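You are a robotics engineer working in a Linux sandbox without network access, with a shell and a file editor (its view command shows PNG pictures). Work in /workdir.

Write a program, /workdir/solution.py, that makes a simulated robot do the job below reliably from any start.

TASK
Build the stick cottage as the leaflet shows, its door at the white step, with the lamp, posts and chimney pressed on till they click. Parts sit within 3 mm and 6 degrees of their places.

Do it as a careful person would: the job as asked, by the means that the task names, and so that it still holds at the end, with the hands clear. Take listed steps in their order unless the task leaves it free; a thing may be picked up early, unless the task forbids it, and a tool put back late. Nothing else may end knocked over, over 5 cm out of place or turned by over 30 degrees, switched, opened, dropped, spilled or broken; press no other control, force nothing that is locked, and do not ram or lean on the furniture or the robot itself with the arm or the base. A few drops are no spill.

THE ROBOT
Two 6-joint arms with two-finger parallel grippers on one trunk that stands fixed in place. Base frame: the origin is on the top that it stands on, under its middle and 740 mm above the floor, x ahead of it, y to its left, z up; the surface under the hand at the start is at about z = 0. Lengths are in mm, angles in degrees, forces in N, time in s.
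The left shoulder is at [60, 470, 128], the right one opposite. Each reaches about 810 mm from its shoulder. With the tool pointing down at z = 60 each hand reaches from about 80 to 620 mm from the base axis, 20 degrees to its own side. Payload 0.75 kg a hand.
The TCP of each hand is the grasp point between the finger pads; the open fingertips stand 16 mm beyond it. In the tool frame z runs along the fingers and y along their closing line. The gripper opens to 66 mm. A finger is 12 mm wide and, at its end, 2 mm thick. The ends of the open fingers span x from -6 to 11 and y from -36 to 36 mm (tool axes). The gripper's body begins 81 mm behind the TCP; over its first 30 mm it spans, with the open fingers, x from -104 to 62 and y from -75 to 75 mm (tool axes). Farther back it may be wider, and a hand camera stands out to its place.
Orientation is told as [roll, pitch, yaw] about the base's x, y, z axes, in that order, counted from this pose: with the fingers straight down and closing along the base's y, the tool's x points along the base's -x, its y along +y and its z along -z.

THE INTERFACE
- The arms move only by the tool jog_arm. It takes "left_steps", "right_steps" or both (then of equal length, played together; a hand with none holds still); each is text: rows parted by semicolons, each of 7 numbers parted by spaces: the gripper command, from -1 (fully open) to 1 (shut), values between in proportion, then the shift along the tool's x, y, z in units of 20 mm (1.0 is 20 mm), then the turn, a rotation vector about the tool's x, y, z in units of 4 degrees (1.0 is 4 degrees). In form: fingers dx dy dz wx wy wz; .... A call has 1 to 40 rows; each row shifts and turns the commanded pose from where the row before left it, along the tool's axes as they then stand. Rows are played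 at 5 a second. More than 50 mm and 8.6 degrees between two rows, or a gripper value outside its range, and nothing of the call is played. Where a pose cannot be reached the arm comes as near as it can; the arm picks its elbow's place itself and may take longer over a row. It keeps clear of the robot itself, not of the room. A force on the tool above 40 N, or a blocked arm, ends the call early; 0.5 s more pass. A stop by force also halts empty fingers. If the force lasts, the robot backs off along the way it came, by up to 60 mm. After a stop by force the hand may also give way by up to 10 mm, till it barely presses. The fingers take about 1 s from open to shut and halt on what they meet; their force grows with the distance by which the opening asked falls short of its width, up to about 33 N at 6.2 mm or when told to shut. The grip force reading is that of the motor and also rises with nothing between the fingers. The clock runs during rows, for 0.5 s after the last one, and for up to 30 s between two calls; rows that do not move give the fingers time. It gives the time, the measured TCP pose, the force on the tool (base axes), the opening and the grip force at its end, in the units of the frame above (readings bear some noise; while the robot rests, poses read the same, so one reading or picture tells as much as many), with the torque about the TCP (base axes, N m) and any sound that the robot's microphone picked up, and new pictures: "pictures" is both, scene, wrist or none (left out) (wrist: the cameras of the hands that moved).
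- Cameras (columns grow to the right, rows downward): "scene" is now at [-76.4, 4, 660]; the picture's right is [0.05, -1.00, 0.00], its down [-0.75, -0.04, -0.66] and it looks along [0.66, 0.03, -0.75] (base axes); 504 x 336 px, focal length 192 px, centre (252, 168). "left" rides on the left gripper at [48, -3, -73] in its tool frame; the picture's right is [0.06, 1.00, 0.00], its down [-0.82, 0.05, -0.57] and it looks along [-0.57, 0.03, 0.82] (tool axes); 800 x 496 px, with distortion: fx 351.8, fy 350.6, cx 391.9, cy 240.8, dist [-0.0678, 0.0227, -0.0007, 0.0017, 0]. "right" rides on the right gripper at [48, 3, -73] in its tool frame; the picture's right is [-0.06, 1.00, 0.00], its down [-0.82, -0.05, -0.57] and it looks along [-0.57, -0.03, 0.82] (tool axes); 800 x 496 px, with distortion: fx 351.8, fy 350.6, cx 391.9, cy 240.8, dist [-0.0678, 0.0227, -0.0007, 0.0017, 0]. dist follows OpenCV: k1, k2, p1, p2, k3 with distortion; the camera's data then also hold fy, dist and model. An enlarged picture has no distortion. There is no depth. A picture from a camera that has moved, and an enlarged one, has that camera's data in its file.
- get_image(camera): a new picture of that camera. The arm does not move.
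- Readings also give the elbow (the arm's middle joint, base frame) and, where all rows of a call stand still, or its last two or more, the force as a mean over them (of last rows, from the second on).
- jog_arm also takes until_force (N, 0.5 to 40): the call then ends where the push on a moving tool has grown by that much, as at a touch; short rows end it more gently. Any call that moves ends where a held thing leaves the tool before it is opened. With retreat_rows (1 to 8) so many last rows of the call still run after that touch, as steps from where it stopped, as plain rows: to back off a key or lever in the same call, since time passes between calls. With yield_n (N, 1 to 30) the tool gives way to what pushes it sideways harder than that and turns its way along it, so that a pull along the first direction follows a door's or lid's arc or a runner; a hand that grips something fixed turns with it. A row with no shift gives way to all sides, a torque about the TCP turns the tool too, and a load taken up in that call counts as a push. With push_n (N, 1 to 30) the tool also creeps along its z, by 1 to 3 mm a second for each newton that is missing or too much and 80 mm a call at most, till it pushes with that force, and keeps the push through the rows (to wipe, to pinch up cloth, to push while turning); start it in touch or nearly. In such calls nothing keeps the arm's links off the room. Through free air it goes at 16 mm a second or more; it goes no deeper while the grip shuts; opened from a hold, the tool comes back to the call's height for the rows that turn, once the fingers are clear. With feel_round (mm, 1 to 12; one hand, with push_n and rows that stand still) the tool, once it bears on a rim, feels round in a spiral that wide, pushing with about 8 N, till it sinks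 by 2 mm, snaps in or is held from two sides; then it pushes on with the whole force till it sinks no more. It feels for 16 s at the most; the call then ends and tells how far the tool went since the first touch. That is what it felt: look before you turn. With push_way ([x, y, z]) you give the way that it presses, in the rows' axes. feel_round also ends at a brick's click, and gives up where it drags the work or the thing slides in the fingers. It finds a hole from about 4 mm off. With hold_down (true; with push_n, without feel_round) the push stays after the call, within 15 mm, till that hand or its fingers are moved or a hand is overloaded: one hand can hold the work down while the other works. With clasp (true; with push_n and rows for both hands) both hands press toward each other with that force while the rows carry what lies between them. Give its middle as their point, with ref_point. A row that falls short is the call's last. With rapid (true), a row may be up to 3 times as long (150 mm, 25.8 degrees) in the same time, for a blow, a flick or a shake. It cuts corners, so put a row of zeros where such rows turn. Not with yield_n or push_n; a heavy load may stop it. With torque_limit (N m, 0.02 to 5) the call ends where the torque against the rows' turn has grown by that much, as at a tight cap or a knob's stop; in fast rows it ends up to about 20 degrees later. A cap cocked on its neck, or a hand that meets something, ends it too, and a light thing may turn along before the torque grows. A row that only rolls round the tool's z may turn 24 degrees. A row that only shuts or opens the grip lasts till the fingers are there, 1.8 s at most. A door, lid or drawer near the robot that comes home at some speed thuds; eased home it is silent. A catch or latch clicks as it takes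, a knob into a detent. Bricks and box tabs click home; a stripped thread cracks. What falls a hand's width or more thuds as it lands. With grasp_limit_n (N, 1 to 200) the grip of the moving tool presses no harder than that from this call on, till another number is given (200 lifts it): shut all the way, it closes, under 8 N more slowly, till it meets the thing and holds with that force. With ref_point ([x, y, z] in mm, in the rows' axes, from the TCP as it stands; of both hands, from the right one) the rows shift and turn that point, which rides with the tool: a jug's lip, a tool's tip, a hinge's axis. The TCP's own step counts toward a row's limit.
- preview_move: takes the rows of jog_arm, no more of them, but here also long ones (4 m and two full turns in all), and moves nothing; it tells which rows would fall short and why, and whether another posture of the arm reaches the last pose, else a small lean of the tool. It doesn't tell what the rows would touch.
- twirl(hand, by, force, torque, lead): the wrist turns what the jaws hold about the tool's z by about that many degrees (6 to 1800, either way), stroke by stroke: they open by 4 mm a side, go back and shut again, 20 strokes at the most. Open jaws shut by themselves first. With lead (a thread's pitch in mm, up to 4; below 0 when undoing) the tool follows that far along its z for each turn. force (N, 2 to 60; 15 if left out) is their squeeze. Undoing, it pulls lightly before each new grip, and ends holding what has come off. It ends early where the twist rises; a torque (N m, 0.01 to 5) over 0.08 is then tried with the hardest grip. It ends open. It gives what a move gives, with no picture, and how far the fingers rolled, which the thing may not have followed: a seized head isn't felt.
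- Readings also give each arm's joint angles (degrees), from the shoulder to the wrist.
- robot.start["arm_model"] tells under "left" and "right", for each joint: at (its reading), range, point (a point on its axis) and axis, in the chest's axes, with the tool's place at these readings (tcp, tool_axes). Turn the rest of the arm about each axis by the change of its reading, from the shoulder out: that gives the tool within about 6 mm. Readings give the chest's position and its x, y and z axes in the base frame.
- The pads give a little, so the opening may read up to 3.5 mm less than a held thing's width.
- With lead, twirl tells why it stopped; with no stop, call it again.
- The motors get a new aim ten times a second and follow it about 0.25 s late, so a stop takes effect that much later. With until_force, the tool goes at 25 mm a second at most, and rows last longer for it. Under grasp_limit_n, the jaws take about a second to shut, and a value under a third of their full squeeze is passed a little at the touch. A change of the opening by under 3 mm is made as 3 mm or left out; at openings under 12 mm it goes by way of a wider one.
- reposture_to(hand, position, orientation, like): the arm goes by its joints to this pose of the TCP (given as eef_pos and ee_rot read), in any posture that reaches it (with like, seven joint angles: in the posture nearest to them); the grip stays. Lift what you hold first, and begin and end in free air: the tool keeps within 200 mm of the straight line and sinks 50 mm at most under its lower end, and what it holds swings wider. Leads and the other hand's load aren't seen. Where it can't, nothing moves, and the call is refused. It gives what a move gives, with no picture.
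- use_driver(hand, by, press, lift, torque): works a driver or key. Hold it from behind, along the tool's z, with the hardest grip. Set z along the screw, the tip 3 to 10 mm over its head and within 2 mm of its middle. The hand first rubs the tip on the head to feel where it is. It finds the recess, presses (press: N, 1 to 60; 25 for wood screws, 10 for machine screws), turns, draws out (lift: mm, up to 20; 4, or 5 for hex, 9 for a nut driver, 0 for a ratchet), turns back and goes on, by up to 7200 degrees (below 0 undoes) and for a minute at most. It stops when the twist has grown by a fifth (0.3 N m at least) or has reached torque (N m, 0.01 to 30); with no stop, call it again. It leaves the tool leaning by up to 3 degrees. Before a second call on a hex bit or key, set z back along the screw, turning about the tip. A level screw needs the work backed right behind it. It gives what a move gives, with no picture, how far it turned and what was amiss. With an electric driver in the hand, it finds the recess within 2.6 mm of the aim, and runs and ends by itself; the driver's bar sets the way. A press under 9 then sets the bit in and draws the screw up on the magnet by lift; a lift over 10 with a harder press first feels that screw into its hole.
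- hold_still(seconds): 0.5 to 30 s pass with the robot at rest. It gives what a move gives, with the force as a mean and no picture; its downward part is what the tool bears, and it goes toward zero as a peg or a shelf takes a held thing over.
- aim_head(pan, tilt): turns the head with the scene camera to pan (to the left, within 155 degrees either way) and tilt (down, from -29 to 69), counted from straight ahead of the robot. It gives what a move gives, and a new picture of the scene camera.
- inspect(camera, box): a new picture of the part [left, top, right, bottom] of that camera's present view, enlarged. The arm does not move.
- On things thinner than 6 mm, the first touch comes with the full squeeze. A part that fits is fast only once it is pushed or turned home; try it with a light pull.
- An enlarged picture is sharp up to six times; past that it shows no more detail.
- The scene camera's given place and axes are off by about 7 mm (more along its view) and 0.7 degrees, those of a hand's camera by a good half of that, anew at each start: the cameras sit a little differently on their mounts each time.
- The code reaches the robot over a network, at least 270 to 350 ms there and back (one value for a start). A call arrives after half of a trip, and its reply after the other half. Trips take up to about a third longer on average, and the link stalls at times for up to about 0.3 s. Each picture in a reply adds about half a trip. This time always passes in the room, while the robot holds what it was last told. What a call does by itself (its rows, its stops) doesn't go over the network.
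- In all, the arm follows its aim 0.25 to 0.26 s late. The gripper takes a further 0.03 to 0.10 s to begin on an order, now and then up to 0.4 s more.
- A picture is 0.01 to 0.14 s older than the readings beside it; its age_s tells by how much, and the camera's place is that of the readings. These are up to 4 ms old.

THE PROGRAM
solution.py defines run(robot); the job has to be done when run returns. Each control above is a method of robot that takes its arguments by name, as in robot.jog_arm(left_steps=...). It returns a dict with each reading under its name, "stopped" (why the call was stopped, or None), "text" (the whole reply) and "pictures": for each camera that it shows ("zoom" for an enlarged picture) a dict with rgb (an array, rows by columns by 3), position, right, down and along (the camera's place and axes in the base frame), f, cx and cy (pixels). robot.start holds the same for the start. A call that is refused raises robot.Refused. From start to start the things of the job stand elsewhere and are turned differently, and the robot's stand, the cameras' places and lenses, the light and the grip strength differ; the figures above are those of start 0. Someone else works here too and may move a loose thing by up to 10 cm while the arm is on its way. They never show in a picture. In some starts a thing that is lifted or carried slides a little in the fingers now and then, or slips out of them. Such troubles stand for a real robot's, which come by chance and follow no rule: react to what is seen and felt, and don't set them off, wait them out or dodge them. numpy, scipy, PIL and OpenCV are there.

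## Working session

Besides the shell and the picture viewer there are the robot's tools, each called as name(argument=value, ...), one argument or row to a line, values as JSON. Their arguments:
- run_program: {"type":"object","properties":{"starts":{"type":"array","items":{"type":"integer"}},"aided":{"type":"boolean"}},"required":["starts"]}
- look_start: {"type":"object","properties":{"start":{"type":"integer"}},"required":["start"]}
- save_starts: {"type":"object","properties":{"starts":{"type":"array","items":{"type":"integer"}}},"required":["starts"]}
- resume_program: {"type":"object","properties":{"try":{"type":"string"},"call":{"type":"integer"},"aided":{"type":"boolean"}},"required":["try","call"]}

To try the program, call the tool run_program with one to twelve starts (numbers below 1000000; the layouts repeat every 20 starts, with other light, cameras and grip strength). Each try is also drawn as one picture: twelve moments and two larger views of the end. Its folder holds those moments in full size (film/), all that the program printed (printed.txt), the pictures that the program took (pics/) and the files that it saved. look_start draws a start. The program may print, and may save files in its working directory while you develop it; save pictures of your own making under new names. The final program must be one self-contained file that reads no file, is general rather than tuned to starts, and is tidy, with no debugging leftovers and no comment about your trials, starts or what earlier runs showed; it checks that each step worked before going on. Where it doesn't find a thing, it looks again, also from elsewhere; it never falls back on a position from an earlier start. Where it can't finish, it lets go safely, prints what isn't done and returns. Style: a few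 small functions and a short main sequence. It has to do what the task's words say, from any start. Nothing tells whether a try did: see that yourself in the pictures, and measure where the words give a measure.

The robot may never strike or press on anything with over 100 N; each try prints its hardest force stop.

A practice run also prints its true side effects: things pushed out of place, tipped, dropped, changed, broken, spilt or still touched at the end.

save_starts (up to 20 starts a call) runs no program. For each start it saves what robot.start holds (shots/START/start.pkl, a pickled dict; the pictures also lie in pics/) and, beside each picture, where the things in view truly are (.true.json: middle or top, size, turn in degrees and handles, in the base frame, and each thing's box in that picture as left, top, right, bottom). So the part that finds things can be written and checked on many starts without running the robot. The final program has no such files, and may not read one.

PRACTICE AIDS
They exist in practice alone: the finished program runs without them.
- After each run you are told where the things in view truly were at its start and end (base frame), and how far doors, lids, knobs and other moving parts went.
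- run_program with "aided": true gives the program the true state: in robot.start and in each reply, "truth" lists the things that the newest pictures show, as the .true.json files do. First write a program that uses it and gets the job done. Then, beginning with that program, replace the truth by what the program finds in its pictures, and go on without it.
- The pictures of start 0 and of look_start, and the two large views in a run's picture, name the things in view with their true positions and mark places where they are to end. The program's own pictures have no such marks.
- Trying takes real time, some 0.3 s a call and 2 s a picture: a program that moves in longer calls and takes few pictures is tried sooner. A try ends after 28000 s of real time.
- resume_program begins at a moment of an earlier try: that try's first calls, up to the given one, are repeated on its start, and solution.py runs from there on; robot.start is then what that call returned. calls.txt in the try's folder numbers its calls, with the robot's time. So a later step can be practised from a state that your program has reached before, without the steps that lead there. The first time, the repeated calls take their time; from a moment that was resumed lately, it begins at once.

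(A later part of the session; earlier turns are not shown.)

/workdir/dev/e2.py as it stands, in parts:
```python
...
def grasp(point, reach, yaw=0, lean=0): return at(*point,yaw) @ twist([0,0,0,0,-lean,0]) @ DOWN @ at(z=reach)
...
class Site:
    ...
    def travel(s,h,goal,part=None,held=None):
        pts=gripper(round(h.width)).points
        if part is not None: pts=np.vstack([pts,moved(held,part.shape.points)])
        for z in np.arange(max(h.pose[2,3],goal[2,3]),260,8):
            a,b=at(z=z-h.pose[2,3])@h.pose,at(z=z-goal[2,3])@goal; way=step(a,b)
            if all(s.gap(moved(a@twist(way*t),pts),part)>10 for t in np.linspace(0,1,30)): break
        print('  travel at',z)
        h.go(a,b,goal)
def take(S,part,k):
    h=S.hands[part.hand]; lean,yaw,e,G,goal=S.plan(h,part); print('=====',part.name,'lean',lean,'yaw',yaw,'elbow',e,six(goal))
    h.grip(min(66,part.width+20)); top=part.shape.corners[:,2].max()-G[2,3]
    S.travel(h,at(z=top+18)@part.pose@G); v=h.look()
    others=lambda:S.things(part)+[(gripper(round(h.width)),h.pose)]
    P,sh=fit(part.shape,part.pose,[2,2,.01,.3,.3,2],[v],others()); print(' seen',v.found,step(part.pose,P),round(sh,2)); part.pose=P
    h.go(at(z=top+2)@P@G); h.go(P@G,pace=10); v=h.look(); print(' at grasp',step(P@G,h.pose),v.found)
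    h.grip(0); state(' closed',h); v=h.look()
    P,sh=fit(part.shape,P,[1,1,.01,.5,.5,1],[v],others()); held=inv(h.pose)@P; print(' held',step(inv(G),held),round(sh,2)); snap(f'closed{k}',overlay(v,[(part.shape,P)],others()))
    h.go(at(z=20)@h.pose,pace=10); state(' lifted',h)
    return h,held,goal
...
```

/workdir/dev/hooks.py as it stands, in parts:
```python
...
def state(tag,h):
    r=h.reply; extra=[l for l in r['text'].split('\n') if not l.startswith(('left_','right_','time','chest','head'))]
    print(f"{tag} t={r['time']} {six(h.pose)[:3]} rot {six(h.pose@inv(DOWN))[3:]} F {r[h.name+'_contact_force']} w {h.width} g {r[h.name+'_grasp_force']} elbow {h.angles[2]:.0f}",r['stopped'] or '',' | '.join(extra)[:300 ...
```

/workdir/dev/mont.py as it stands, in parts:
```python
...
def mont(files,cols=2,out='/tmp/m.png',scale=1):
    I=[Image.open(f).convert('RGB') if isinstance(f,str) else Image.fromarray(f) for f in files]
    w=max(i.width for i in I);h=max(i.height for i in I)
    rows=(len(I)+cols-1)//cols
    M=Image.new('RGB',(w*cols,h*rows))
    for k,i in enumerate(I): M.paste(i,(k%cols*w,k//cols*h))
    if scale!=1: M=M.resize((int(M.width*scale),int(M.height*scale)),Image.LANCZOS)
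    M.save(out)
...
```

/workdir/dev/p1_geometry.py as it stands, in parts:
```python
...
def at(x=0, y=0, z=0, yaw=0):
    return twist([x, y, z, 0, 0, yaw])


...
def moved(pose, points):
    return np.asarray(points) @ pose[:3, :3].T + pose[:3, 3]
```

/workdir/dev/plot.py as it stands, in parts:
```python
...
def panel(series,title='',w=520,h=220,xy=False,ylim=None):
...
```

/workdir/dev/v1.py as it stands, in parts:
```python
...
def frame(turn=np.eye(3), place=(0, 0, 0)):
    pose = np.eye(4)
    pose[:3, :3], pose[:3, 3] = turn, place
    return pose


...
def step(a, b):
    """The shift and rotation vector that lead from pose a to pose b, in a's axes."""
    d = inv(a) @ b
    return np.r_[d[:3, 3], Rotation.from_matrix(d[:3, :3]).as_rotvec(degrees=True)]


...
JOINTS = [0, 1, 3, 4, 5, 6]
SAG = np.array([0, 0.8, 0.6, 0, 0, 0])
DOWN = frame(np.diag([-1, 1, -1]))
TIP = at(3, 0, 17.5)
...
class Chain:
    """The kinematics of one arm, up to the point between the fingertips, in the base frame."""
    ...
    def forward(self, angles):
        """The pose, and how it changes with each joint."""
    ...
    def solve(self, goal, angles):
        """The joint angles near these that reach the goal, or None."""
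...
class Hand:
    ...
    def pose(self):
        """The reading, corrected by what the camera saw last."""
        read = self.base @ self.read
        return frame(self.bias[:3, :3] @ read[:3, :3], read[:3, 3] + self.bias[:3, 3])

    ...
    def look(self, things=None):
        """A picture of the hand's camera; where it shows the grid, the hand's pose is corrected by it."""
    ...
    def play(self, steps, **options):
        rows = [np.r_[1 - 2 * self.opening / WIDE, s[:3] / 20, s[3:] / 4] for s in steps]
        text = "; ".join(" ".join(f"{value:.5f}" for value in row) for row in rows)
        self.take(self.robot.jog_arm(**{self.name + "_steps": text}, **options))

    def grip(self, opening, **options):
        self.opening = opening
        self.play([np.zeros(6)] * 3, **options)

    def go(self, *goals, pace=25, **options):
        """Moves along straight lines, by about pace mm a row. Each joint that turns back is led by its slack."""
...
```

View /workdir/runs/011_start5/film.png

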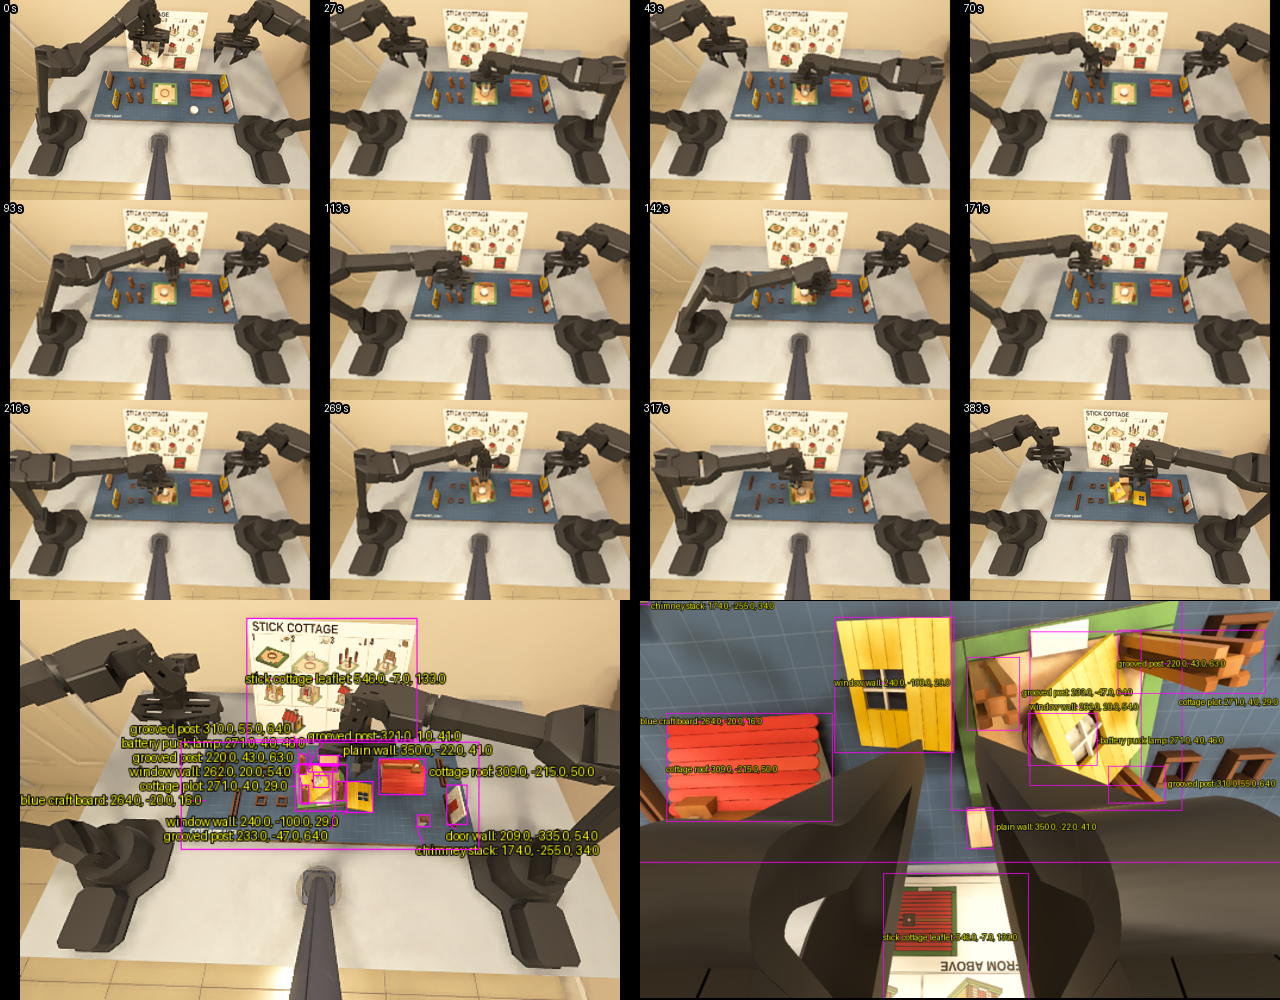

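```bash
cd /workdir; for r in 006_start5 007_start5 008_start5; do echo "== $r"; sed -n '/^def run/,$p' runs/$r/solution.py; tail -n 12 runs/$r/printed.txt | cut -c1-200; done; cat dev/plot.py
```

```text
== 006_start5
def run(robot):
    log=[]; rng=np.random.default_rng(0)
    C={h:Chain(robot.start,h) for h in('left','right')}
    for P in ([[330,40,160],[330,-330,160]],[[300,300,170],[330,-20,160]]):
        q={}
        for h,p in sorted(zip(C,P),key=lambda x:-abs(x[1][1])):
            r=robot.reposture_to(hand=h,position=p,orientation=[0,0,0])
            q[h]=C[h].ik(frame(rotm([0,0,0]),p),np.array(r[h+'_joint angles'])[JOINTS])
        sg=np.array([1,-1,1,1,1,1])
        seq=[.1*sg]*14+[-.1*sg]*22+[.1*sg]*16+[-.8*sg]+[(-1)**i*rng.uniform(.2,2.,6)*sg*rng.choice([-1,1],6)**0*np.array([1,1,1,rng.choice([-1,1]),1,1]) for i in range(24)]
        for d in seq:
            k={}
            for h in C:
                k[h+'_steps']=rows(-1,[step(C[h].fk(q[h]),C[h].fk(q[h]+d))]); q[h]=q[h]+d
            r=robot.jog_arm(**k)
            log.append(dict(q={h:q[h].copy() for h in q},r=r))
    pickle.dump((log,{k:v for k,v in robot.start.items() if k!='pictures'}),open('log.pkl','wb'))
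== 007_start5
def run(robot):
    np.set_printoptions(precision=2,suppress=True,linewidth=200)
    rng=np.random.default_rng(1)
    robot.reposture_to(hand='right',position=[250,-400,260],orientation=[0,0,0])
    A=Arm(robot,'left'); tip=np.array([0,0,70.]); out=[]
    for k in range(18):
        mode=k%3
        G=frame(rotm([0,0,0]),[rng.uniform(200,380),rng.uniform(30,120),150]); goal=apply(G,tip)
        A.goto(flat(0,rng.uniform(20,80),30)@G); H=flat(0,0,4)@G; A.goto(H); errs=[]
        for it in range(10):
            T,J=A.C.fk(A.q,True); p=apply(T,tip); J=J.copy(); J[:3]+=np.cross(J[3:].T,p-T[:3,3]).T
            way=J[:3,1]/J[2,1] if mode==2 else np.array([0,0,1.])
            e=goal+way*np.clip(p[2]-goal[2],0,10)-p; e[2]=goal[2]+4-p[2]; er=Rot.from_matrix(G[:3,:3]@T[:3,:3].T).as_rotvec()
            errs.append(round(float(np.hypot(*e[:2])),1))
            if np.hypot(*e[:2])<.5 and abs(e[2])<2 and np.degrees(abs(er)).max()<.8: break
            if mode==0 or abs(e[2])>2 or np.degrees(abs(er)).max()>.8 or np.hypot(*e[:2])>3: d=np.linalg.solve(J,np.r_[e,er])
            else:
                W=np.array([1,1,0,30,30,30.]); f=[0,3,4,5]; d=np.zeros(6); M=J[:,f]*W[:,None]
                d[f]=np.linalg.solve(M.T@M+np.diag([1,.1,.1,.01]),M.T@(W*np.r_[e,er]))
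            A.play([A.q+d])
        p=apply(A.T,tip); dz=goal[2]-p[2]
        if mode==2: d=np.zeros(6); d[1]=dz/J[2,1]; A.play([A.q+d/2,A.q+d])
        else: A.goto(flat(0,0,dz)@A.T,2)
        print(mode,errs,'land',apply(A.T,tip)-goal)
0 [2.9, 0.8, 1.1, 1.6, 0.9, 2.3, 2.5, 1.2, 2.3, 0.5] land [ 0.8  -0.55 -0.8 ]
1 [2.3, 2.2, 1.6, 1.7, 1.6, 1.0, 0.8, 1.8, 1.4, 0.8] land [-0.12  1.64 -0.6 ]
2 [1.2, 1.2, 1.2, 1.3, 1.8, 0.6, 0.3] land [-0.88  0.38  1.1 ]
0 [1.9, 1.9, 1.2, 1.9, 1.8, 1.3, 1.3, 0.7, 1.7, 3.0] land [ 1.37 -1.55  0.6 ]
1 [1.1, 2.1, 1.3, 0.8, 0.5] land [ 0.79 -0.95 -0.4 ]
2 [4.6, 1.4, 1.3, 2.1, 1.0, 1.4, 4.0, 2.6, 0.6, 2.9] land [-3.3   1.46  0.82]
0 [2.5, 0.8, 2.9, 1.3, 0.3] land [ 0.36 -0.5  -0.9 ]
1 [2.6, 1.9, 1.1, 0.9, 0.1] land [ 0.68 -1.65  0.6 ]
2 [1.8, 3.2, 1.7, 0.8, 0.4, 0.7, 0.4] land [ 0.17 -0.24  3.1 ]
0 [3.6, 1.1, 1.0, 0.2] land [-0.52 -0.96 -0.1 ]
1 [1.0, 0.2] land [ 1.34 -0.37 -0.4 ]
2 [1.0, 0.8, 0.5] land [ 0.4  -1.06  0.8 ]
== 008_start5
def run(robot):
    np.set_printoptions(precision=2,suppress=True,linewidth=200)
    rng=np.random.default_rng(1)
    robot.reposture_to(hand='right',position=[250,-400,260],orientation=[0,0,0])
    A=Arm(robot,'left'); tip=np.array([0,0,70.])
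    A.goto(frame(rotm([0,0,0]),[300,70,150])); base=A.aim.copy(); q0=A.q.copy(); p0=apply(A.T,tip)
    J=A.C.fk(base,True)[1]; print(q0)
    up=np.linalg.solve(J,[0,0,1,0,0,0.]); print('up',up)
    def raw(path):
        st=[]
        for a in path: st.append(step(A.C.fk(A.aim),A.C.fk(a))); A.aim=a
        A.take(robot.jog_arm(left_steps=rows(-1,st)))
    b=np.array([.3,.65,.33,.15,.2,.33]); sg=np.array([1,-1,1,1,1,1.])
    pats={
     'zero':[0*b]*2,
     'fast':[3*sg]*3+[0*b]*3,
     'slow':[1.5*sg]*3+[1.5*sg*t for t in np.linspace(1,0,12)]+[0*b]*2,
     'ease':[2*sg]*3+[2*sg*t*t for t in np.linspace(1,0,12)]+[0*b]*2,
     'deg1':[sg*b*4*t*(-1)**i for i,t in enumerate(np.linspace(1,0,20))],
     'deg2':[sg*b*3*t*(-1)**(i//2) for i,t in enumerate(np.linspace(1,0,30))],
     'vert':[up*20]*3+[up*20*t for t in np.linspace(1,0,10)]+[0*b]*2}
    for name,pat in pats.items():
      for jit in (0,1):
        Q=[];P=[]
        for k in range(8):
            o=rng.normal(0,.2,6)*jit
            raw([base+o+d for d in pat]); Q.append(A.q-base-o); P.append(apply(A.T,tip)-apply(A.C.fk(base+o),tip))
        print(name,jit,'mean',np.mean(Q,0),'sd',np.std(Q,0),'tip sd',np.std(P,0))
fast 0 mean [ 0.1  -0.72  0.73 -0.04 -0.13  0.28] sd [0.16 0.22 0.38 0.13 0.16 0.2 ] tip sd [1.   0.98 0.69]
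fast 1 mean [ 0.07 -0.72  0.66 -0.06  0.02  0.28] sd [0.13 0.16 0.3  0.14 0.22 0.21] tip sd [1.31 0.7  1.02]
slow 0 mean [ 0.41 -0.74  0.8  -0.09 -0.17  0.47] sd [0.05 0.04 0.13 0.13 0.15 0.12] tip sd [0.91 0.57 0.59]
slow 1 mean [ 0.62 -0.85  1.1  -0.3  -0.48  0.96] sd [0.12 0.12 0.2  0.17 0.19 0.17] tip sd [0.67 0.43 0.35]
ease 0 mean [ 0.68 -0.95  1.15 -0.41 -0.52  1.06] sd [0.06 0.1  0.14 0.12 0.12 0.08] tip sd [0.54 0.46 0.32]
ease 1 mean [ 0.61 -1.04  1.08 -0.38 -0.32  0.9 ] sd [0.08 0.09 0.13 0.13 0.12 0.12] tip sd [0.71 0.51 0.63]
deg1 0 mean [ 0.26 -0.66  1.09 -0.57 -0.48  0.39] sd [0.11 0.15 0.26 0.07 0.16 0.2 ] tip sd [0.7  0.95 0.6 ]
deg1 1 mean [ 0.17 -0.93  1.28 -0.51 -0.48  0.27] sd [0.06 0.13 0.18 0.03 0.13 0.11] tip sd [0.42 0.47 0.87]
deg2 0 mean [ 0.44 -0.35  0.52 -0.5  -0.25  0.76] sd [0.12 0.41 0.49 0.05 0.29 0.31] tip sd [0.39 1.56 0.98]
deg2 1 mean [ 0.83  0.66 -0.83 -0.59  0.25  1.61] sd [0.09 0.31 0.38 0.08 0.18 0.16] tip sd [0.58 1.1  0.65]
vert 0 mean [ 0.95  1.04 -1.93 -0.49  0.89  1.56] sd [0.02 0.12 0.17 0.03 0.15 0.05] tip sd [0.27 0.31 1.77]
vert 1 mean [ 1.04  0.71 -1.91 -0.57  0.92  1.81] sd [0.06 0.19 0.11 0.15 0.08 0.14] tip sd [0.27 0.5  1.84]
import numpy as np, cv2
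COL=[(220,0,0),(0,140,0),(0,0,230),(200,120,0),(160,0,160),(0,150,150)]
def panel(series,title='',w=520,h=220,xy=False,ylim=None):
    I=np.full((h,w,3),255,np.uint8)
    S=[(np.array(s[0]),np.array(s[1])) if xy else (np.arange(len(s)),np.array(s)) for s in series]
    x0=min(s[0].min() for s in S);x1=max(s[0].max() for s in S);y0=min(s[1].min() for s in S);y1=max(s[1].max() for s in S)
    if ylim: y0,y1=ylim
    f=lambda x,y:(int(45+(x-x0)/(x1-x0+1e-9)*(w-55)),int(h-18-(y-y0)/(y1-y0+1e-9)*(h-36)))
    for y in np.linspace(y0,y1,5):
        cv2.line(I,f(x0,y),f(x1,y),(220,220,220)); cv2.putText(I,'%.2f'%y,(0,f(x0,y)[1]+4),0,.38,(0,0,0))
    for x in np.linspace(x0,x1,5): cv2.putText(I,'%.1f'%x,(f(x,y0)[0]-20,h-3),0,.38,(0,0,0))
    for s,c in zip(S,COL*5):
        P=[f(*p) for p in zip(*s)]
        for p in P: cv2.circle(I,p,2,c,-1)
        if xy!='dots': cv2.polylines(I,[np.array(P)],False,c,1,cv2.LINE_AA)
    cv2.putText(I,title,(50,12),0,.45,(0,0,0)); return I
```

```bash
cd /workdir; cat > /tmp/j1.py <<'E'
from v1 import *; import pickle
from plot import panel; from mont import mont
log,st=pickle.load(open('runs/006_start5/log.pkl','rb'))
O=[]
for h,seg in (('left',log[:77]),('right',log[77:])):
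    C=Chain(st['arm_model'][h],st['chest position'])
    A=np.array([l['q'][h] for l in seg]); Q=[]
    for l in seg:
        r=l['r']; T=frame(Rotation.from_euler('xyz',r[h+'_ee_rot'],degrees=True).as_matrix(),r[h+'_eef_pos'])@DOWN@TIP
        Q.append(C.solve(T,np.array(r[h+'_joint angles'])[JOINTS]))
    Q=np.array(Q)
    for j in range(6): O.append(panel([(A[:52,j]-A[0,j],Q[:52,j]-A[0,j])],f'{h} j{j} q vs aim',w=300,h=260,xy=True))
    for j in range(6): O.append(panel([(np.diff(A[:,j])[52:],(Q-A)[53:,j])],f'{h} j{j} q-aim vs step',w=300,h=260,xy='dots'))
mont(O,6,'/tmp/a.png')
E
./py /tmp/j1.py
```

```text
(no output)
```

View /tmp/a.png

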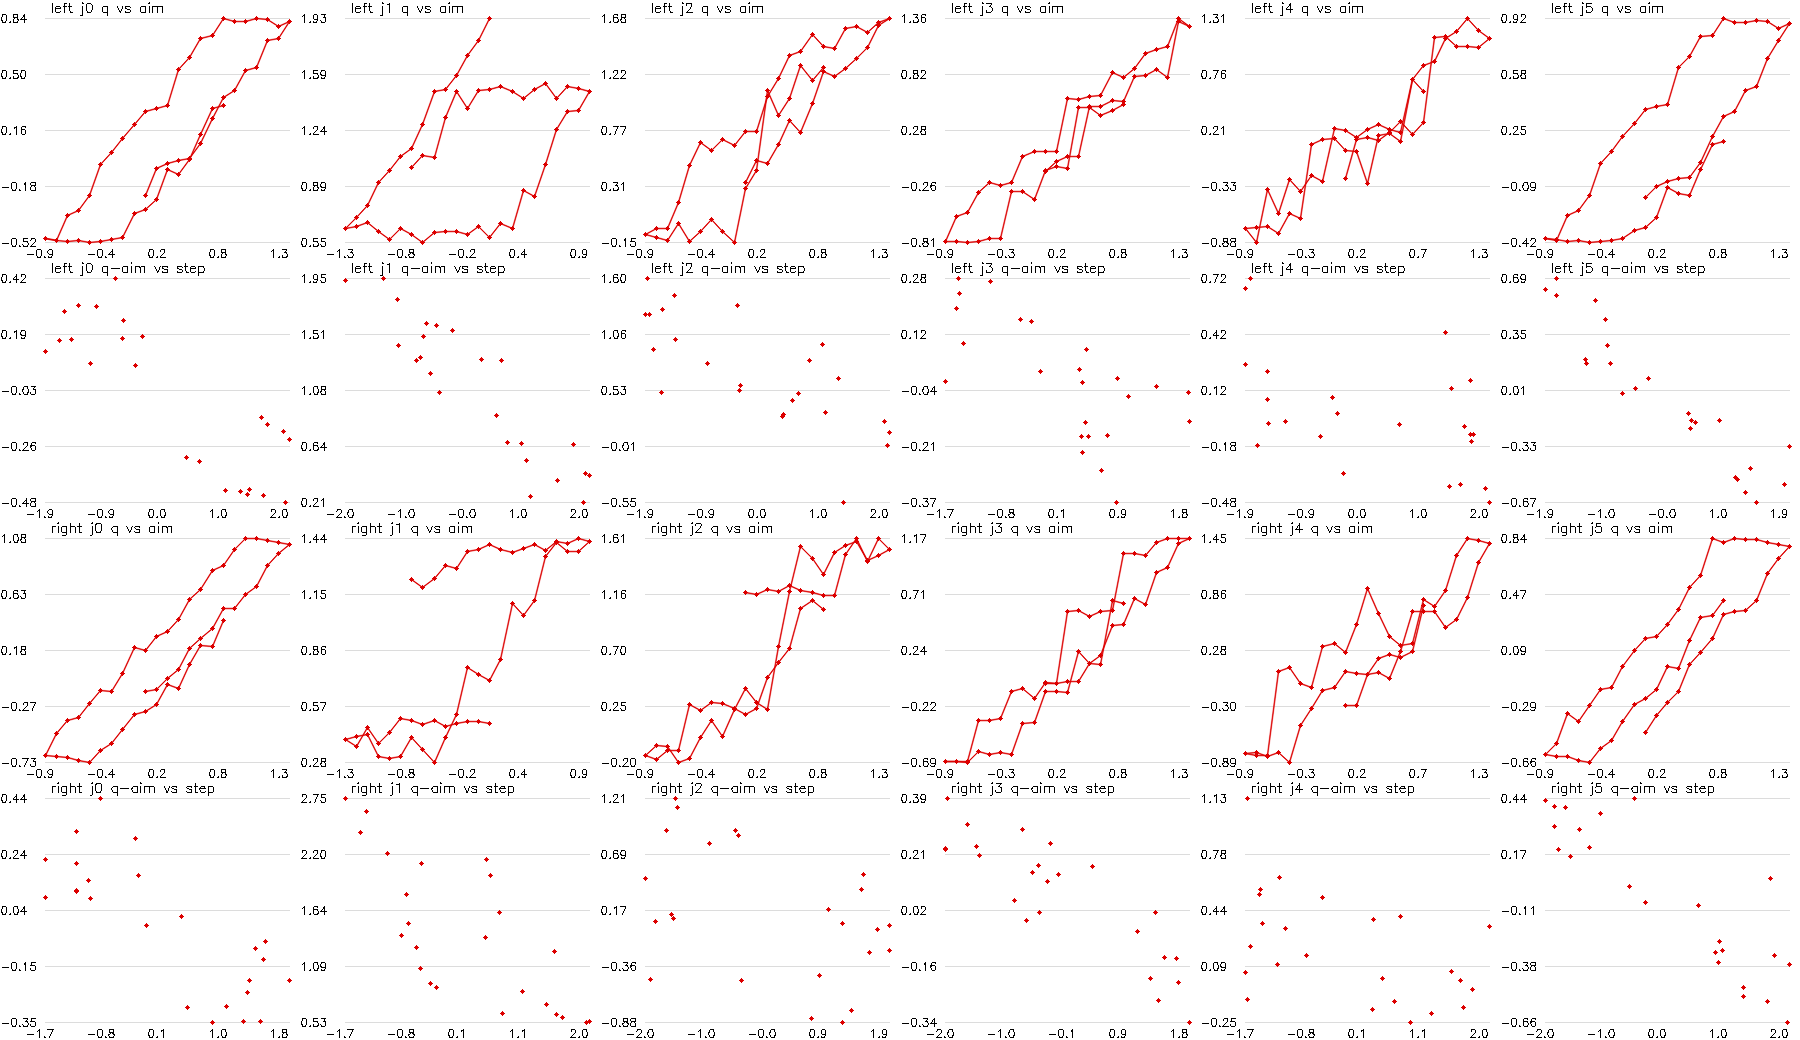

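```bash
cd /workdir; cat > /tmp/j2.py <<'E'
from v1 import *; import pickle
from plot import panel; from mont import mont
log,st=pickle.load(open('runs/006_start5/log.pkl','rb'))
np.set_printoptions(precision=2,suppress=True)
O=[]
for h,seg in (('left',log[:77]),('right',log[77:])):
    C=Chain(st['arm_model'][h],st['chest position'])
    A=np.array([l['q'][h] for l in seg]); Q=[]; D=[]
    for l in seg:
        r=l['r']; T=frame(Rotation.from_euler('xyz',r[h+'_ee_rot'],degrees=True).as_matrix(),r[h+'_eef_pos'])@DOWN@TIP
        q=np.array(r[h+'_joint angles'])[JOINTS]; Q.append(q); D.append(step(C.forward(q)[0],T))
    Q=np.array(Q); print(np.mean(D,0),np.std(D,0))
    for j in range(6): O.append(panel([(A[:52,j]-A[0,j],Q[:52,j]-A[0,j])],f'{h} j{j} q vs aim',w=300,h=260,xy=True))
    for j in range(6): O.append(panel([(np.diff(A[:,j])[52:],(Q-A)[53:,j])],f'{h} j{j} q-aim vs step',w=300,h=260,xy='dots'))
mont(O,6,'/tmp/a.png')
E
./py /tmp/j2.py
```

```text
[-0.2   0.05 -0.16 -0.   -0.01 -0.01] [0.27 0.22 0.26 0.05 0.04 0.04]
[-0.11 -0.   -0.02 -0.01 -0.    0.01] [0.25 0.22 0.32 0.05 0.04 0.05]
```

View /tmp/a.png

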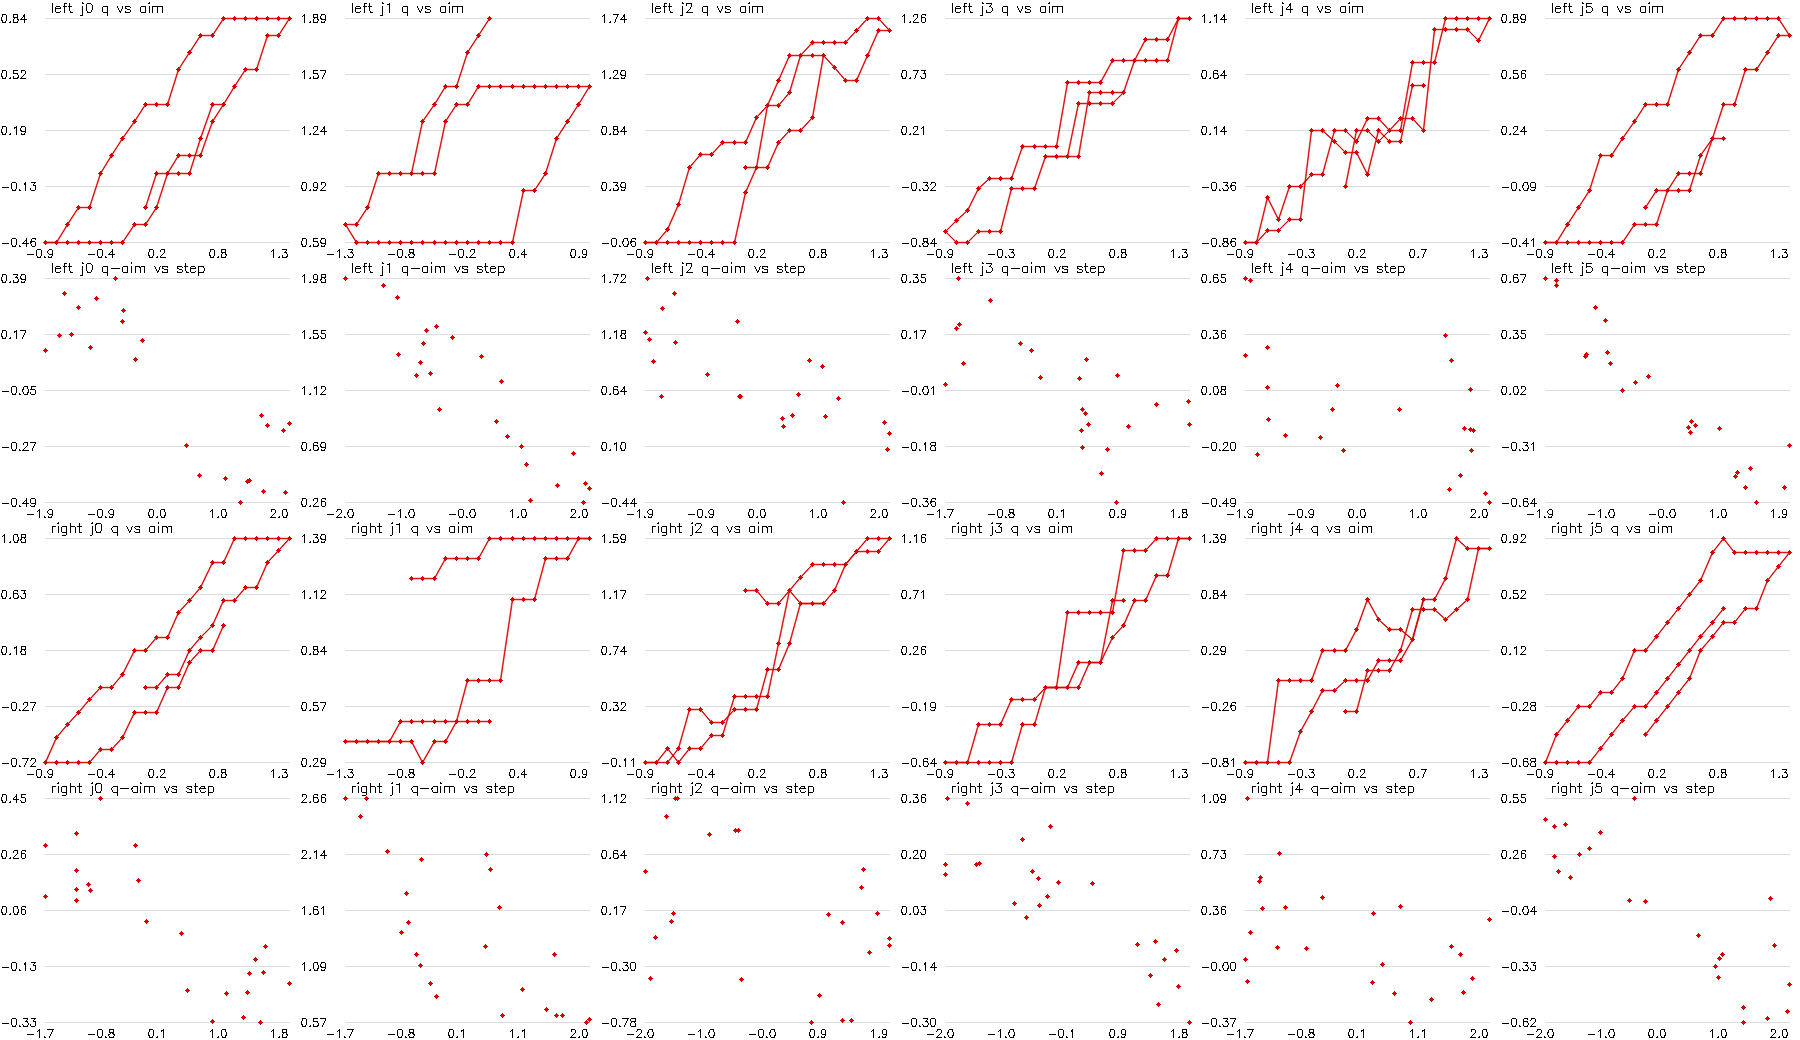

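```bash
cd /workdir; python3 - <<'E'
s=open('dev/e2.py').read()
open('dev/e_lib.py','w').write(s[:s.index('def take(')])
s=open('dev/hooks.py').read()
s=s.replace("""extra=[l for l in r['text'].split('\\n') if not l.startswith(('left_','right_','time','chest','head'))]""","""extra=[l for l in r['text'].split('\\n') if not l.startswith(('left_','right_','time','chest','head')) and 'joints allow' not in l]""")
open('dev/hooks.py','w').write(s)
E
cat > dev/e3.py <<'E'
K=np.array([43,265,227,10.4,37.1,10.4])
def raw(h,aims,**o):
    P=[h.chain.forward(a)[0]@inv(TIP) for a in aims]; h.play([step(a,b) for a,b in zip(P,P[1:])],**o)
def run(robot):
    np.set_printoptions(precision=2)
    S=Site(robot); h=S.hands['left']; h.grip(0)
    for lean,yaw in ((0,0),(25,0),(25,-90)):
        G=grasp((-110,0,19),0,yaw,lean)
        S.travel(h,at(z=30)@G); h.look(); h.go(at(z=4)@G,pace=5); h.go(at(z=-2)@G,pace=2); state('touch',h)
        q0=h.angles.copy(); a0=q0-SAG; J=h.chain.forward(q0)[1]*180/np.pi; per=np.degrees(-J[2]/1000/K); p0=h.pose; f=0; print('per N',per)
        for g in (5,10,15,20,25,30,15,0):
            raw(h,[a0+per*t for t in np.r_[np.linspace(f,g,5),g,g]]); f=g
            print(g,h.reply['stopped'],'F',h.reply['left_contact_force'],'T',h.reply['left_torque'],'dq',h.angles-q0,'dp',h.pose[:3,3]-p0[:3,3])
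            if g==25: b=h.bias.copy(); pp=h.pose; h.look(); print('   seen',h.pose[:3,3]-p0[:3,3],step(pp,h.pose)[3:]); h.bias=b
        h.go(at(z=30)@G)
    # repeatability of closed cycles
    rng=np.random.default_rng(0); foot=np.array([0,0,56.])
    for place,lean,yaw in (((-110,0,100),0,0),((0,-45,120),20,-90)):
        G=grasp(place,0,yaw,lean); S.travel(h,at(z=20)@G); h.go(G); fo=moved(inv(G),G[:3,3]-[0,0,56])
        a0=h.angles-SAG; J=h.chain.forward(a0)[1]; up=np.linalg.solve(J,[0,0,1,0,0,0.]); print('up',up)
        side=np.array([1,0,0,0,0,1.]); sideb=np.array([1,0,0,1,0,1.])
        def cyc(U,W,n,m,p):
            t=np.linspace(1,0,n+1)[1:]; s=np.r_[np.linspace(1,0,m+1)[1:],np.zeros(n-m)]
            return [U*.5,U+W*.5,U+W,U+W]+[U*a**p+W*b**p for a,b in zip(t,s)]+[0*U]*2
        pats={'vert':cyc(up*15,0*side,8,8,1),'side':cyc(up*15,1.5*side,8,5,1),'sideease':cyc(up*15,1.5*side,10,8,1.6),'sideb':cyc(up*15,1.5*sideb,10,6,1.3),'fast':cyc(up*20,2*side,5,3,1)}
        a=a0.copy()
        for name,pat in pats.items():
            E=[]
            for k in range(9):
                o=np.linalg.solve(J,np.r_[rng.normal(0,.8,3),0,0,0]); 
                raw(h,[a]+[a0+o+d for d in pat]); a=a0+o
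                E.append(moved(h.read,fo)-moved(h.chain.forward(a)[0],fo))
            E=np.array(E[1:]); print(name,'mean',E.mean(0),'sd',E.std(0),'diff sd',np.diff(E,axis=0).std(0)/1.41,'trend',np.diff(E,axis=0).mean(0))
        h.go(at(z=30)@G)
E
./mk hooks.py e_lib.py e3.py
```

```text
(no output)
```

run_program(
  starts=[5],
  aided=true,
)

```text
start 5: the program ran to its end; ended at 442 s after 144 calls; force stops 1, the hardest at 45 N; side effects: none; picture: runs/012_start5/film.png
truly, at the start (base frame, mm): cottage plot middle [264.0, -20.0, 29.0], turned -90.0 degrees; plain wall middle [326.0, 285.0, 54.0], turned 0.0 degrees; window wall middle [209.0, 225.0, 54.0], turned 0.0 degrees; window wall middle [326.0, -335.0, 54.0], turned 0.0 degrees; door wall middle [209.0, -335.0, 54.0], turned 0.0 degrees; cottage roof middle [309.0, -215.0, 50.0], turned -90.0 degrees; battery puck lamp middle [174.0, -170.0, 32.0], turned -90.0 degrees; grooved post middle [219.0, 105.0, 59.0], turned -90.0 degrees; grooved post middle [309.0, 105.0, 59.0], turned -90.0 degrees; grooved post middle [219.0, 160.0, 59.0], turned -90.0 degrees; grooved post middle [309.0, 160.0, 59.0], turned -90.0 degrees; chimney stack middle [174.0, -255.0, 34.0], turned -90.0 degrees; blue craft board middle [264.0, -20.0, 16.0], turned -90.0 degrees; stick cottage leaflet middle [546.0, -7.0, 133.0], turned -91.0 degrees
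truly, at the end (base frame, mm): cottage plot middle [264.0, -20.0, 29.0], turned -90.0 degrees; plain wall middle [326.0, 285.0, 54.0], turned 0.0 degrees; window wall middle [209.0, 225.0, 54.0], turned 0.0 degrees; window wall middle [326.0, -335.0, 54.0], turned 0.0 degrees; door wall middle [209.0, -335.0, 54.0], turned 0.0 degrees; cottage roof middle [309.0, -215.0, 50.0], turned -90.0 degrees; battery puck lamp middle [174.0, -170.0, 32.0], turned -90.0 degrees; grooved post middle [219.0, 105.0, 59.0], turned -90.0 degrees; grooved post middle [309.0, 105.0, 59.0], turned -90.0 degrees; grooved post middle [219.0, 160.0, 59.0], turned -90.0 degrees; grooved post middle [309.0, 160.0, 59.0], turned -90.0 degrees; chimney stack middle [174.0, -255.0, 34.0], turned -90.0 degrees; blue craft board middle [264.0, -20.0, 16.0], turned -90.0 degrees; stick cottage leaflet middle [546.0, -7.0, 133.0], turned -91.0 degrees
 dq [-2.48 -0.74 -1.01  2.18 -0.37 -0.03] dp [14.32 -2.93  8.37]
0 None F [0.4, -2.6, -2.8] T [0.0, 0.07, -0.04] dq [-2.36 -2.51 -1.52 -4.14 -0.38  0.05] dp [ 33.68 -10.79  35.49]
  travel at 57.766582506691655
touch t=75.5 [-110.4    -1.24   21.43] rot [-20.03 -19.84 -88.21] F [-1.2, 4.8, 7.8] w 0.0 g 0.0 elbow 102  stops so far: 1, the hardest at 45 N
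per N [ 0.    0.11  0.08 -0.11  0.13 -0.  ]
5 None F [-0.4, 3.8, 12.0] T [-0.11, -0.08, -0.02] dq [ 0.06 -0.01  0.   -0.21 -0.01 -0.22] dp [-0.05  0.01 -0.  ]
10 None F [-0.4, 2.0, 14.4] T [-0.22, -0.03, 0.09] dq [ 0.15  0.07 -0.18 -0.67  0.24 -0.1 ] dp [-0.1  -0.02 -0.12]
15 None F [-1.1, 0.4, 18.1] T [-0.3, -0.03, 0.2] dq [ 0.15  0.11 -0.28 -0.7   0.41 -0.33] dp [-0.09  0.01 -0.13]
20 None F [1.3, -7.9, 26.1] T [0.12, 0.1, 0.1] dq [ 0.25  0.13 -0.35 -1.16  0.49 -0.12] dp [-0.13  0.04 -0.14]
25 None F [-0.9, -5.1, 25.0] T [-0.54, -0.09, 0.16] dq [ 0.49  0.12 -0.36 -2.14  0.45  0.11] dp [-0.16  0.09 -0.26]
   seen [-0.16  0.09 -0.26] [-0.  0. -0.]
30 None F [0.0, -8.2, 29.5] T [-0.55, -0.2, 0.0] dq [ 0.55  0.18 -0.53 -2.32  0.64 -0.5 ] dp [-0.31 -0.18 -0.17]
15 None F [1.6, -5.9, 20.6] T [0.18, 0.0, -0.05] dq [ 0.34  0.2  -0.57 -1.55  0.79 -0.14] dp [-0.28 -0.09 -0.06]
0 None F [0.7, 3.5, 9.1] T [0.26, -0.02, -0.09] dq [ 0.09  0.12 -0.26 -0.3   0.21  0.09] dp [-0.17 -0.66  0.09]
  travel at 120.0
up [ 0.   -0.02 -0.15 -0.    0.18  0.01]
vert mean [ -1.27   3.1  -10.74] sd [1.01 0.3  1.46] diff sd [0.8  0.33 1.29] trend [-0.15  0.09 -0.59]
side mean [ -2.03   2.62 -12.21] sd [0.86 0.46 1.3 ] diff sd [0.39 0.36 1.09] trend [ 0.33 -0.   -0.02]
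sideease mean [ -0.93   3.06 -12.58] sd [0.38 0.43 1.1 ] diff sd [0.4  0.48 0.91] trend [-0.02  0.   -0.42]
sideb mean [ -0.99   2.57 -11.65] sd [0.57 0.67 2.31] diff sd [0.64 0.67 2.39] trend [ 0.08 -0.29  0.71]
fast mean [ -0.85   2.52 -11.71] sd [0.25 0.74 1.43] diff sd [0.27 0.78 1.42] trend [-0.09 -0.06 -0.07]
  travel at 140.0
up [ 0.   -0.01 -0.17 -0.01  0.18  0.03]
vert mean [ 2.39  2.34 -2.33] sd [0.84 0.79 2.3 ] diff sd [0.57 0.93 2.35] trend [ 0.26 -0.09  0.3 ]
side mean [ 1.96  1.54 -1.4 ] sd [0.45 0.45 1.92] diff sd [0.29 0.52 1.72] trend [ 0.14  0.16 -0.6 ]
sideease mean [ 1.36  1.94 -2.77] sd [0.59 0.54 2.61] diff sd [0.53 0.54 2.83] trend [0.18 0.03 0.39]
sideb mean [ 0.55  2.02 -2.75] sd [0.49 0.48 2.78] diff sd [0.51 0.42 3.24] trend [-0.05  0.1  -0.47]
fast mean [ 1.09  2.86 -0.95] sd [0.53 0.31 2.03] diff sd [0.69 0.27 2.19] trend [-0.   -0.04  0.62]
```

```bash
cd /workdir; cat runs/012_start5/printed.txt | cut -c1-220 | head -42
```

```text
  travel at 224.63812249621898
touch t=20.1 [-110.53   -0.74   18.91] rot [-0.07  0.27 -0.12] F [0.9, -5.8, 7.2] w 0.0 g 26.2 elbow 76  
per N [ 0.    0.11  0.07 -0.05 -0.    0.  ]
5 None F [-1.7, 2.4, 8.9] T [-0.15, -0.08, 0.03] dq [-0.02 -0.21  0.4   0.05 -0.48 -0.04] dp [ 0.01  0.01 -0.1 ]
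10 None F [-2.9, 3.0, 13.7] T [-0.14, -0.02, 0.12] dq [ 0.02 -0.29  0.54 -0.04 -0.65 -0.07] dp [-0.06 -0.01 -0.11]
15 None F [-1.7, -5.1, 18.6] T [0.09, 0.02, 0.1] dq [ 0.02 -0.36  0.66 -0.02 -0.81 -0.08] dp [-0.06 -0.04 -0.11]
20 None F [-0.6, -5.6, 25.2] T [0.06, 0.07, 0.04] dq [ 0.06 -0.37  0.67 -0.12 -0.83 -0.01] dp [-0.03 -0.04 -0.11]
25 None F [-1.0, -6.1, 27.9] T [0.03, 0.21, 0.11] dq [ 0.11 -0.37  0.7  -0.23 -0.86 -0.12] dp [-0.1  -0.03 -0.22]
   seen [0.37 0.26 0.26] [ 0.   -0.02 -0.01]
30 None F [-2.5, 1.4, 31.8] T [-0.15, 0.3, 0.08] dq [ 0.19 -0.39  0.73 -0.44 -0.91 -0.07] dp [-0.04 -0.02 -0.23]
15 None F [-2.4, 1.9, 15.8] T [-0.16, 0.02, -0.04] dq [ 0.14 -0.39  0.7  -0.33 -0.87 -0.05] dp [ 0.03 -0.03 -0.12]
0 None F [0.9, -4.3, 5.2] T [0.08, -0.03, -0.09] dq [ 0.04 -0.38  0.7  -0.12 -0.84 -0.12] dp [ 0.07  0.06 -0.11]
  travel at 49.0
touch t=46.7 [-108.45   -0.09   21.45] rot [ -0.16 -25.26   0.24] F [0.7, 4.2, 7.8] w 0.0 g 26.1 elbow 80  
per N [ 0.    0.11  0.07  0.43 -0.02 -0.  ]
5 None F [2.6, 4.4, 15.2] T [0.15, -0.19, -0.16] dq [-0.23 -0.04 -0.1   0.65 -0.   -0.04] dp [-0.08  0.09 -0.04]
10 None F [3.5, 0.2, 18.9] T [0.09, -0.21, -0.11] dq [-0.87 -0.26 -0.14  2.31 -0.32 -0.02] dp [-0.14  0.09 -0.15]
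15 None F [6.3, 2.1, 26.4] T [0.06, -0.25, -0.09] dq [-1.45 -0.35 -0.39  3.93 -0.29 -0.04] dp [-0.38  0.25 -0.14]
20 None F [7.2, 0.0, 32.9] T [0.15, -0.25, -0.05] dq [-1.97 -0.5  -0.41  5.27 -0.53 -0.01] dp [-0.46  0.27 -0.31]
25 stopped in row 6 (left hand): the force on the tool passed its limit at 45 N (the readings are from after the stop); the commanded pose is now the measured one F [0.3, -2.6, 0.2] T [-0.07, 0.08, -0.09] dq [-2.43 -0.6 
   seen [ 0.39 -0.87  0.36] [ 0.21  0.04 -0.04]
30 None F [1.7, -0.8, 7.4] T [0.09, -0.07, 0.07] dq [-2.79 -0.73 -0.57  7.76 -0.9  -0.05] dp [-1.85 -0.52 -0.2 ]
15 None F [1.3, -0.4, -2.9] T [0.07, 0.01, 0.02] dq [-2.48 -0.74 -1.01  2.18 -0.37 -0.03] dp [14.32 -2.93  8.37]
0 None F [0.4, -2.6, -2.8] T [0.0, 0.07, -0.04] dq [-2.36 -2.51 -1.52 -4.14 -0.38  0.05] dp [ 33.68 -10.79  35.49]
  travel at 57.766582506691655
touch t=75.5 [-110.4    -1.24   21.43] rot [-20.03 -19.84 -88.21] F [-1.2, 4.8, 7.8] w 0.0 g 0.0 elbow 102  stops so far: 1, the hardest at 45 N
per N [ 0.    0.11  0.08 -0.11  0.13 -0.  ]
5 None F [-0.4, 3.8, 12.0] T [-0.11, -0.08, -0.02] dq [ 0.06 -0.01  0.   -0.21 -0.01 -0.22] dp [-0.05  0.01 -0.  ]
10 None F [-0.4, 2.0, 14.4] T [-0.22, -0.03, 0.09] dq [ 0.15  0.07 -0.18 -0.67  0.24 -0.1 ] dp [-0.1  -0.02 -0.12]
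15 None F [-1.1, 0.4, 18.1] T [-0.3, -0.03, 0.2] dq [ 0.15  0.11 -0.28 -0.7   0.41 -0.33] dp [-0.09  0.01 -0.13]
20 None F [1.3, -7.9, 26.1] T [0.12, 0.1, 0.1] dq [ 0.25  0.13 -0.35 -1.16  0.49 -0.12] dp [-0.13  0.04 -0.14]
25 None F [-0.9, -5.1, 25.0] T [-0.54, -0.09, 0.16] dq [ 0.49  0.12 -0.36 -2.14  0.45  0.11] dp [-0.16  0.09 -0.26]
   seen [-0.16  0.09 -0.26] [-0.  0. -0.]
30 None F [0.0, -8.2, 29.5] T [-0.55, -0.2, 0.0] dq [ 0.55  0.18 -0.53 -2.32  0.64 -0.5 ] dp [-0.31 -0.18 -0.17]
15 None F [1.6, -5.9, 20.6] T [0.18, 0.0, -0.05] dq [ 0.34  0.2  -0.57 -1.55  0.79 -0.14] dp [-0.28 -0.09 -0.06]
0 None F [0.7, 3.5, 9.1] T [0.26, -0.02, -0.09] dq [ 0.09  0.12 -0.26 -0.3   0.21  0.09] dp [-0.17 -0.66  0.09]
  travel at 120.0
up [ 0.   -0.02 -0.15 -0.    0.18  0.01]
vert mean [ -1.27   3.1  -10.74] sd [1.01 0.3  1.46] diff sd [0.8  0.33 1.29] trend [-0.15  0.09 -0.59]
side mean [ -2.03   2.62 -12.21] sd [0.86 0.46 1.3 ] diff sd [0.39 0.36 1.09] trend [ 0.33 -0.   -0.02]
sideease mean [ -0.93   3.06 -12.58] sd [0.38 0.43 1.1 ] diff sd [0.4  0.48 0.91] trend [-0.02  0.   -0.42]
sideb mean [ -0.99   2.57 -11.65] sd [0.57 0.67 2.31] diff sd [0.64 0.67 2.39] trend [ 0.08 -0.29  0.71]
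```

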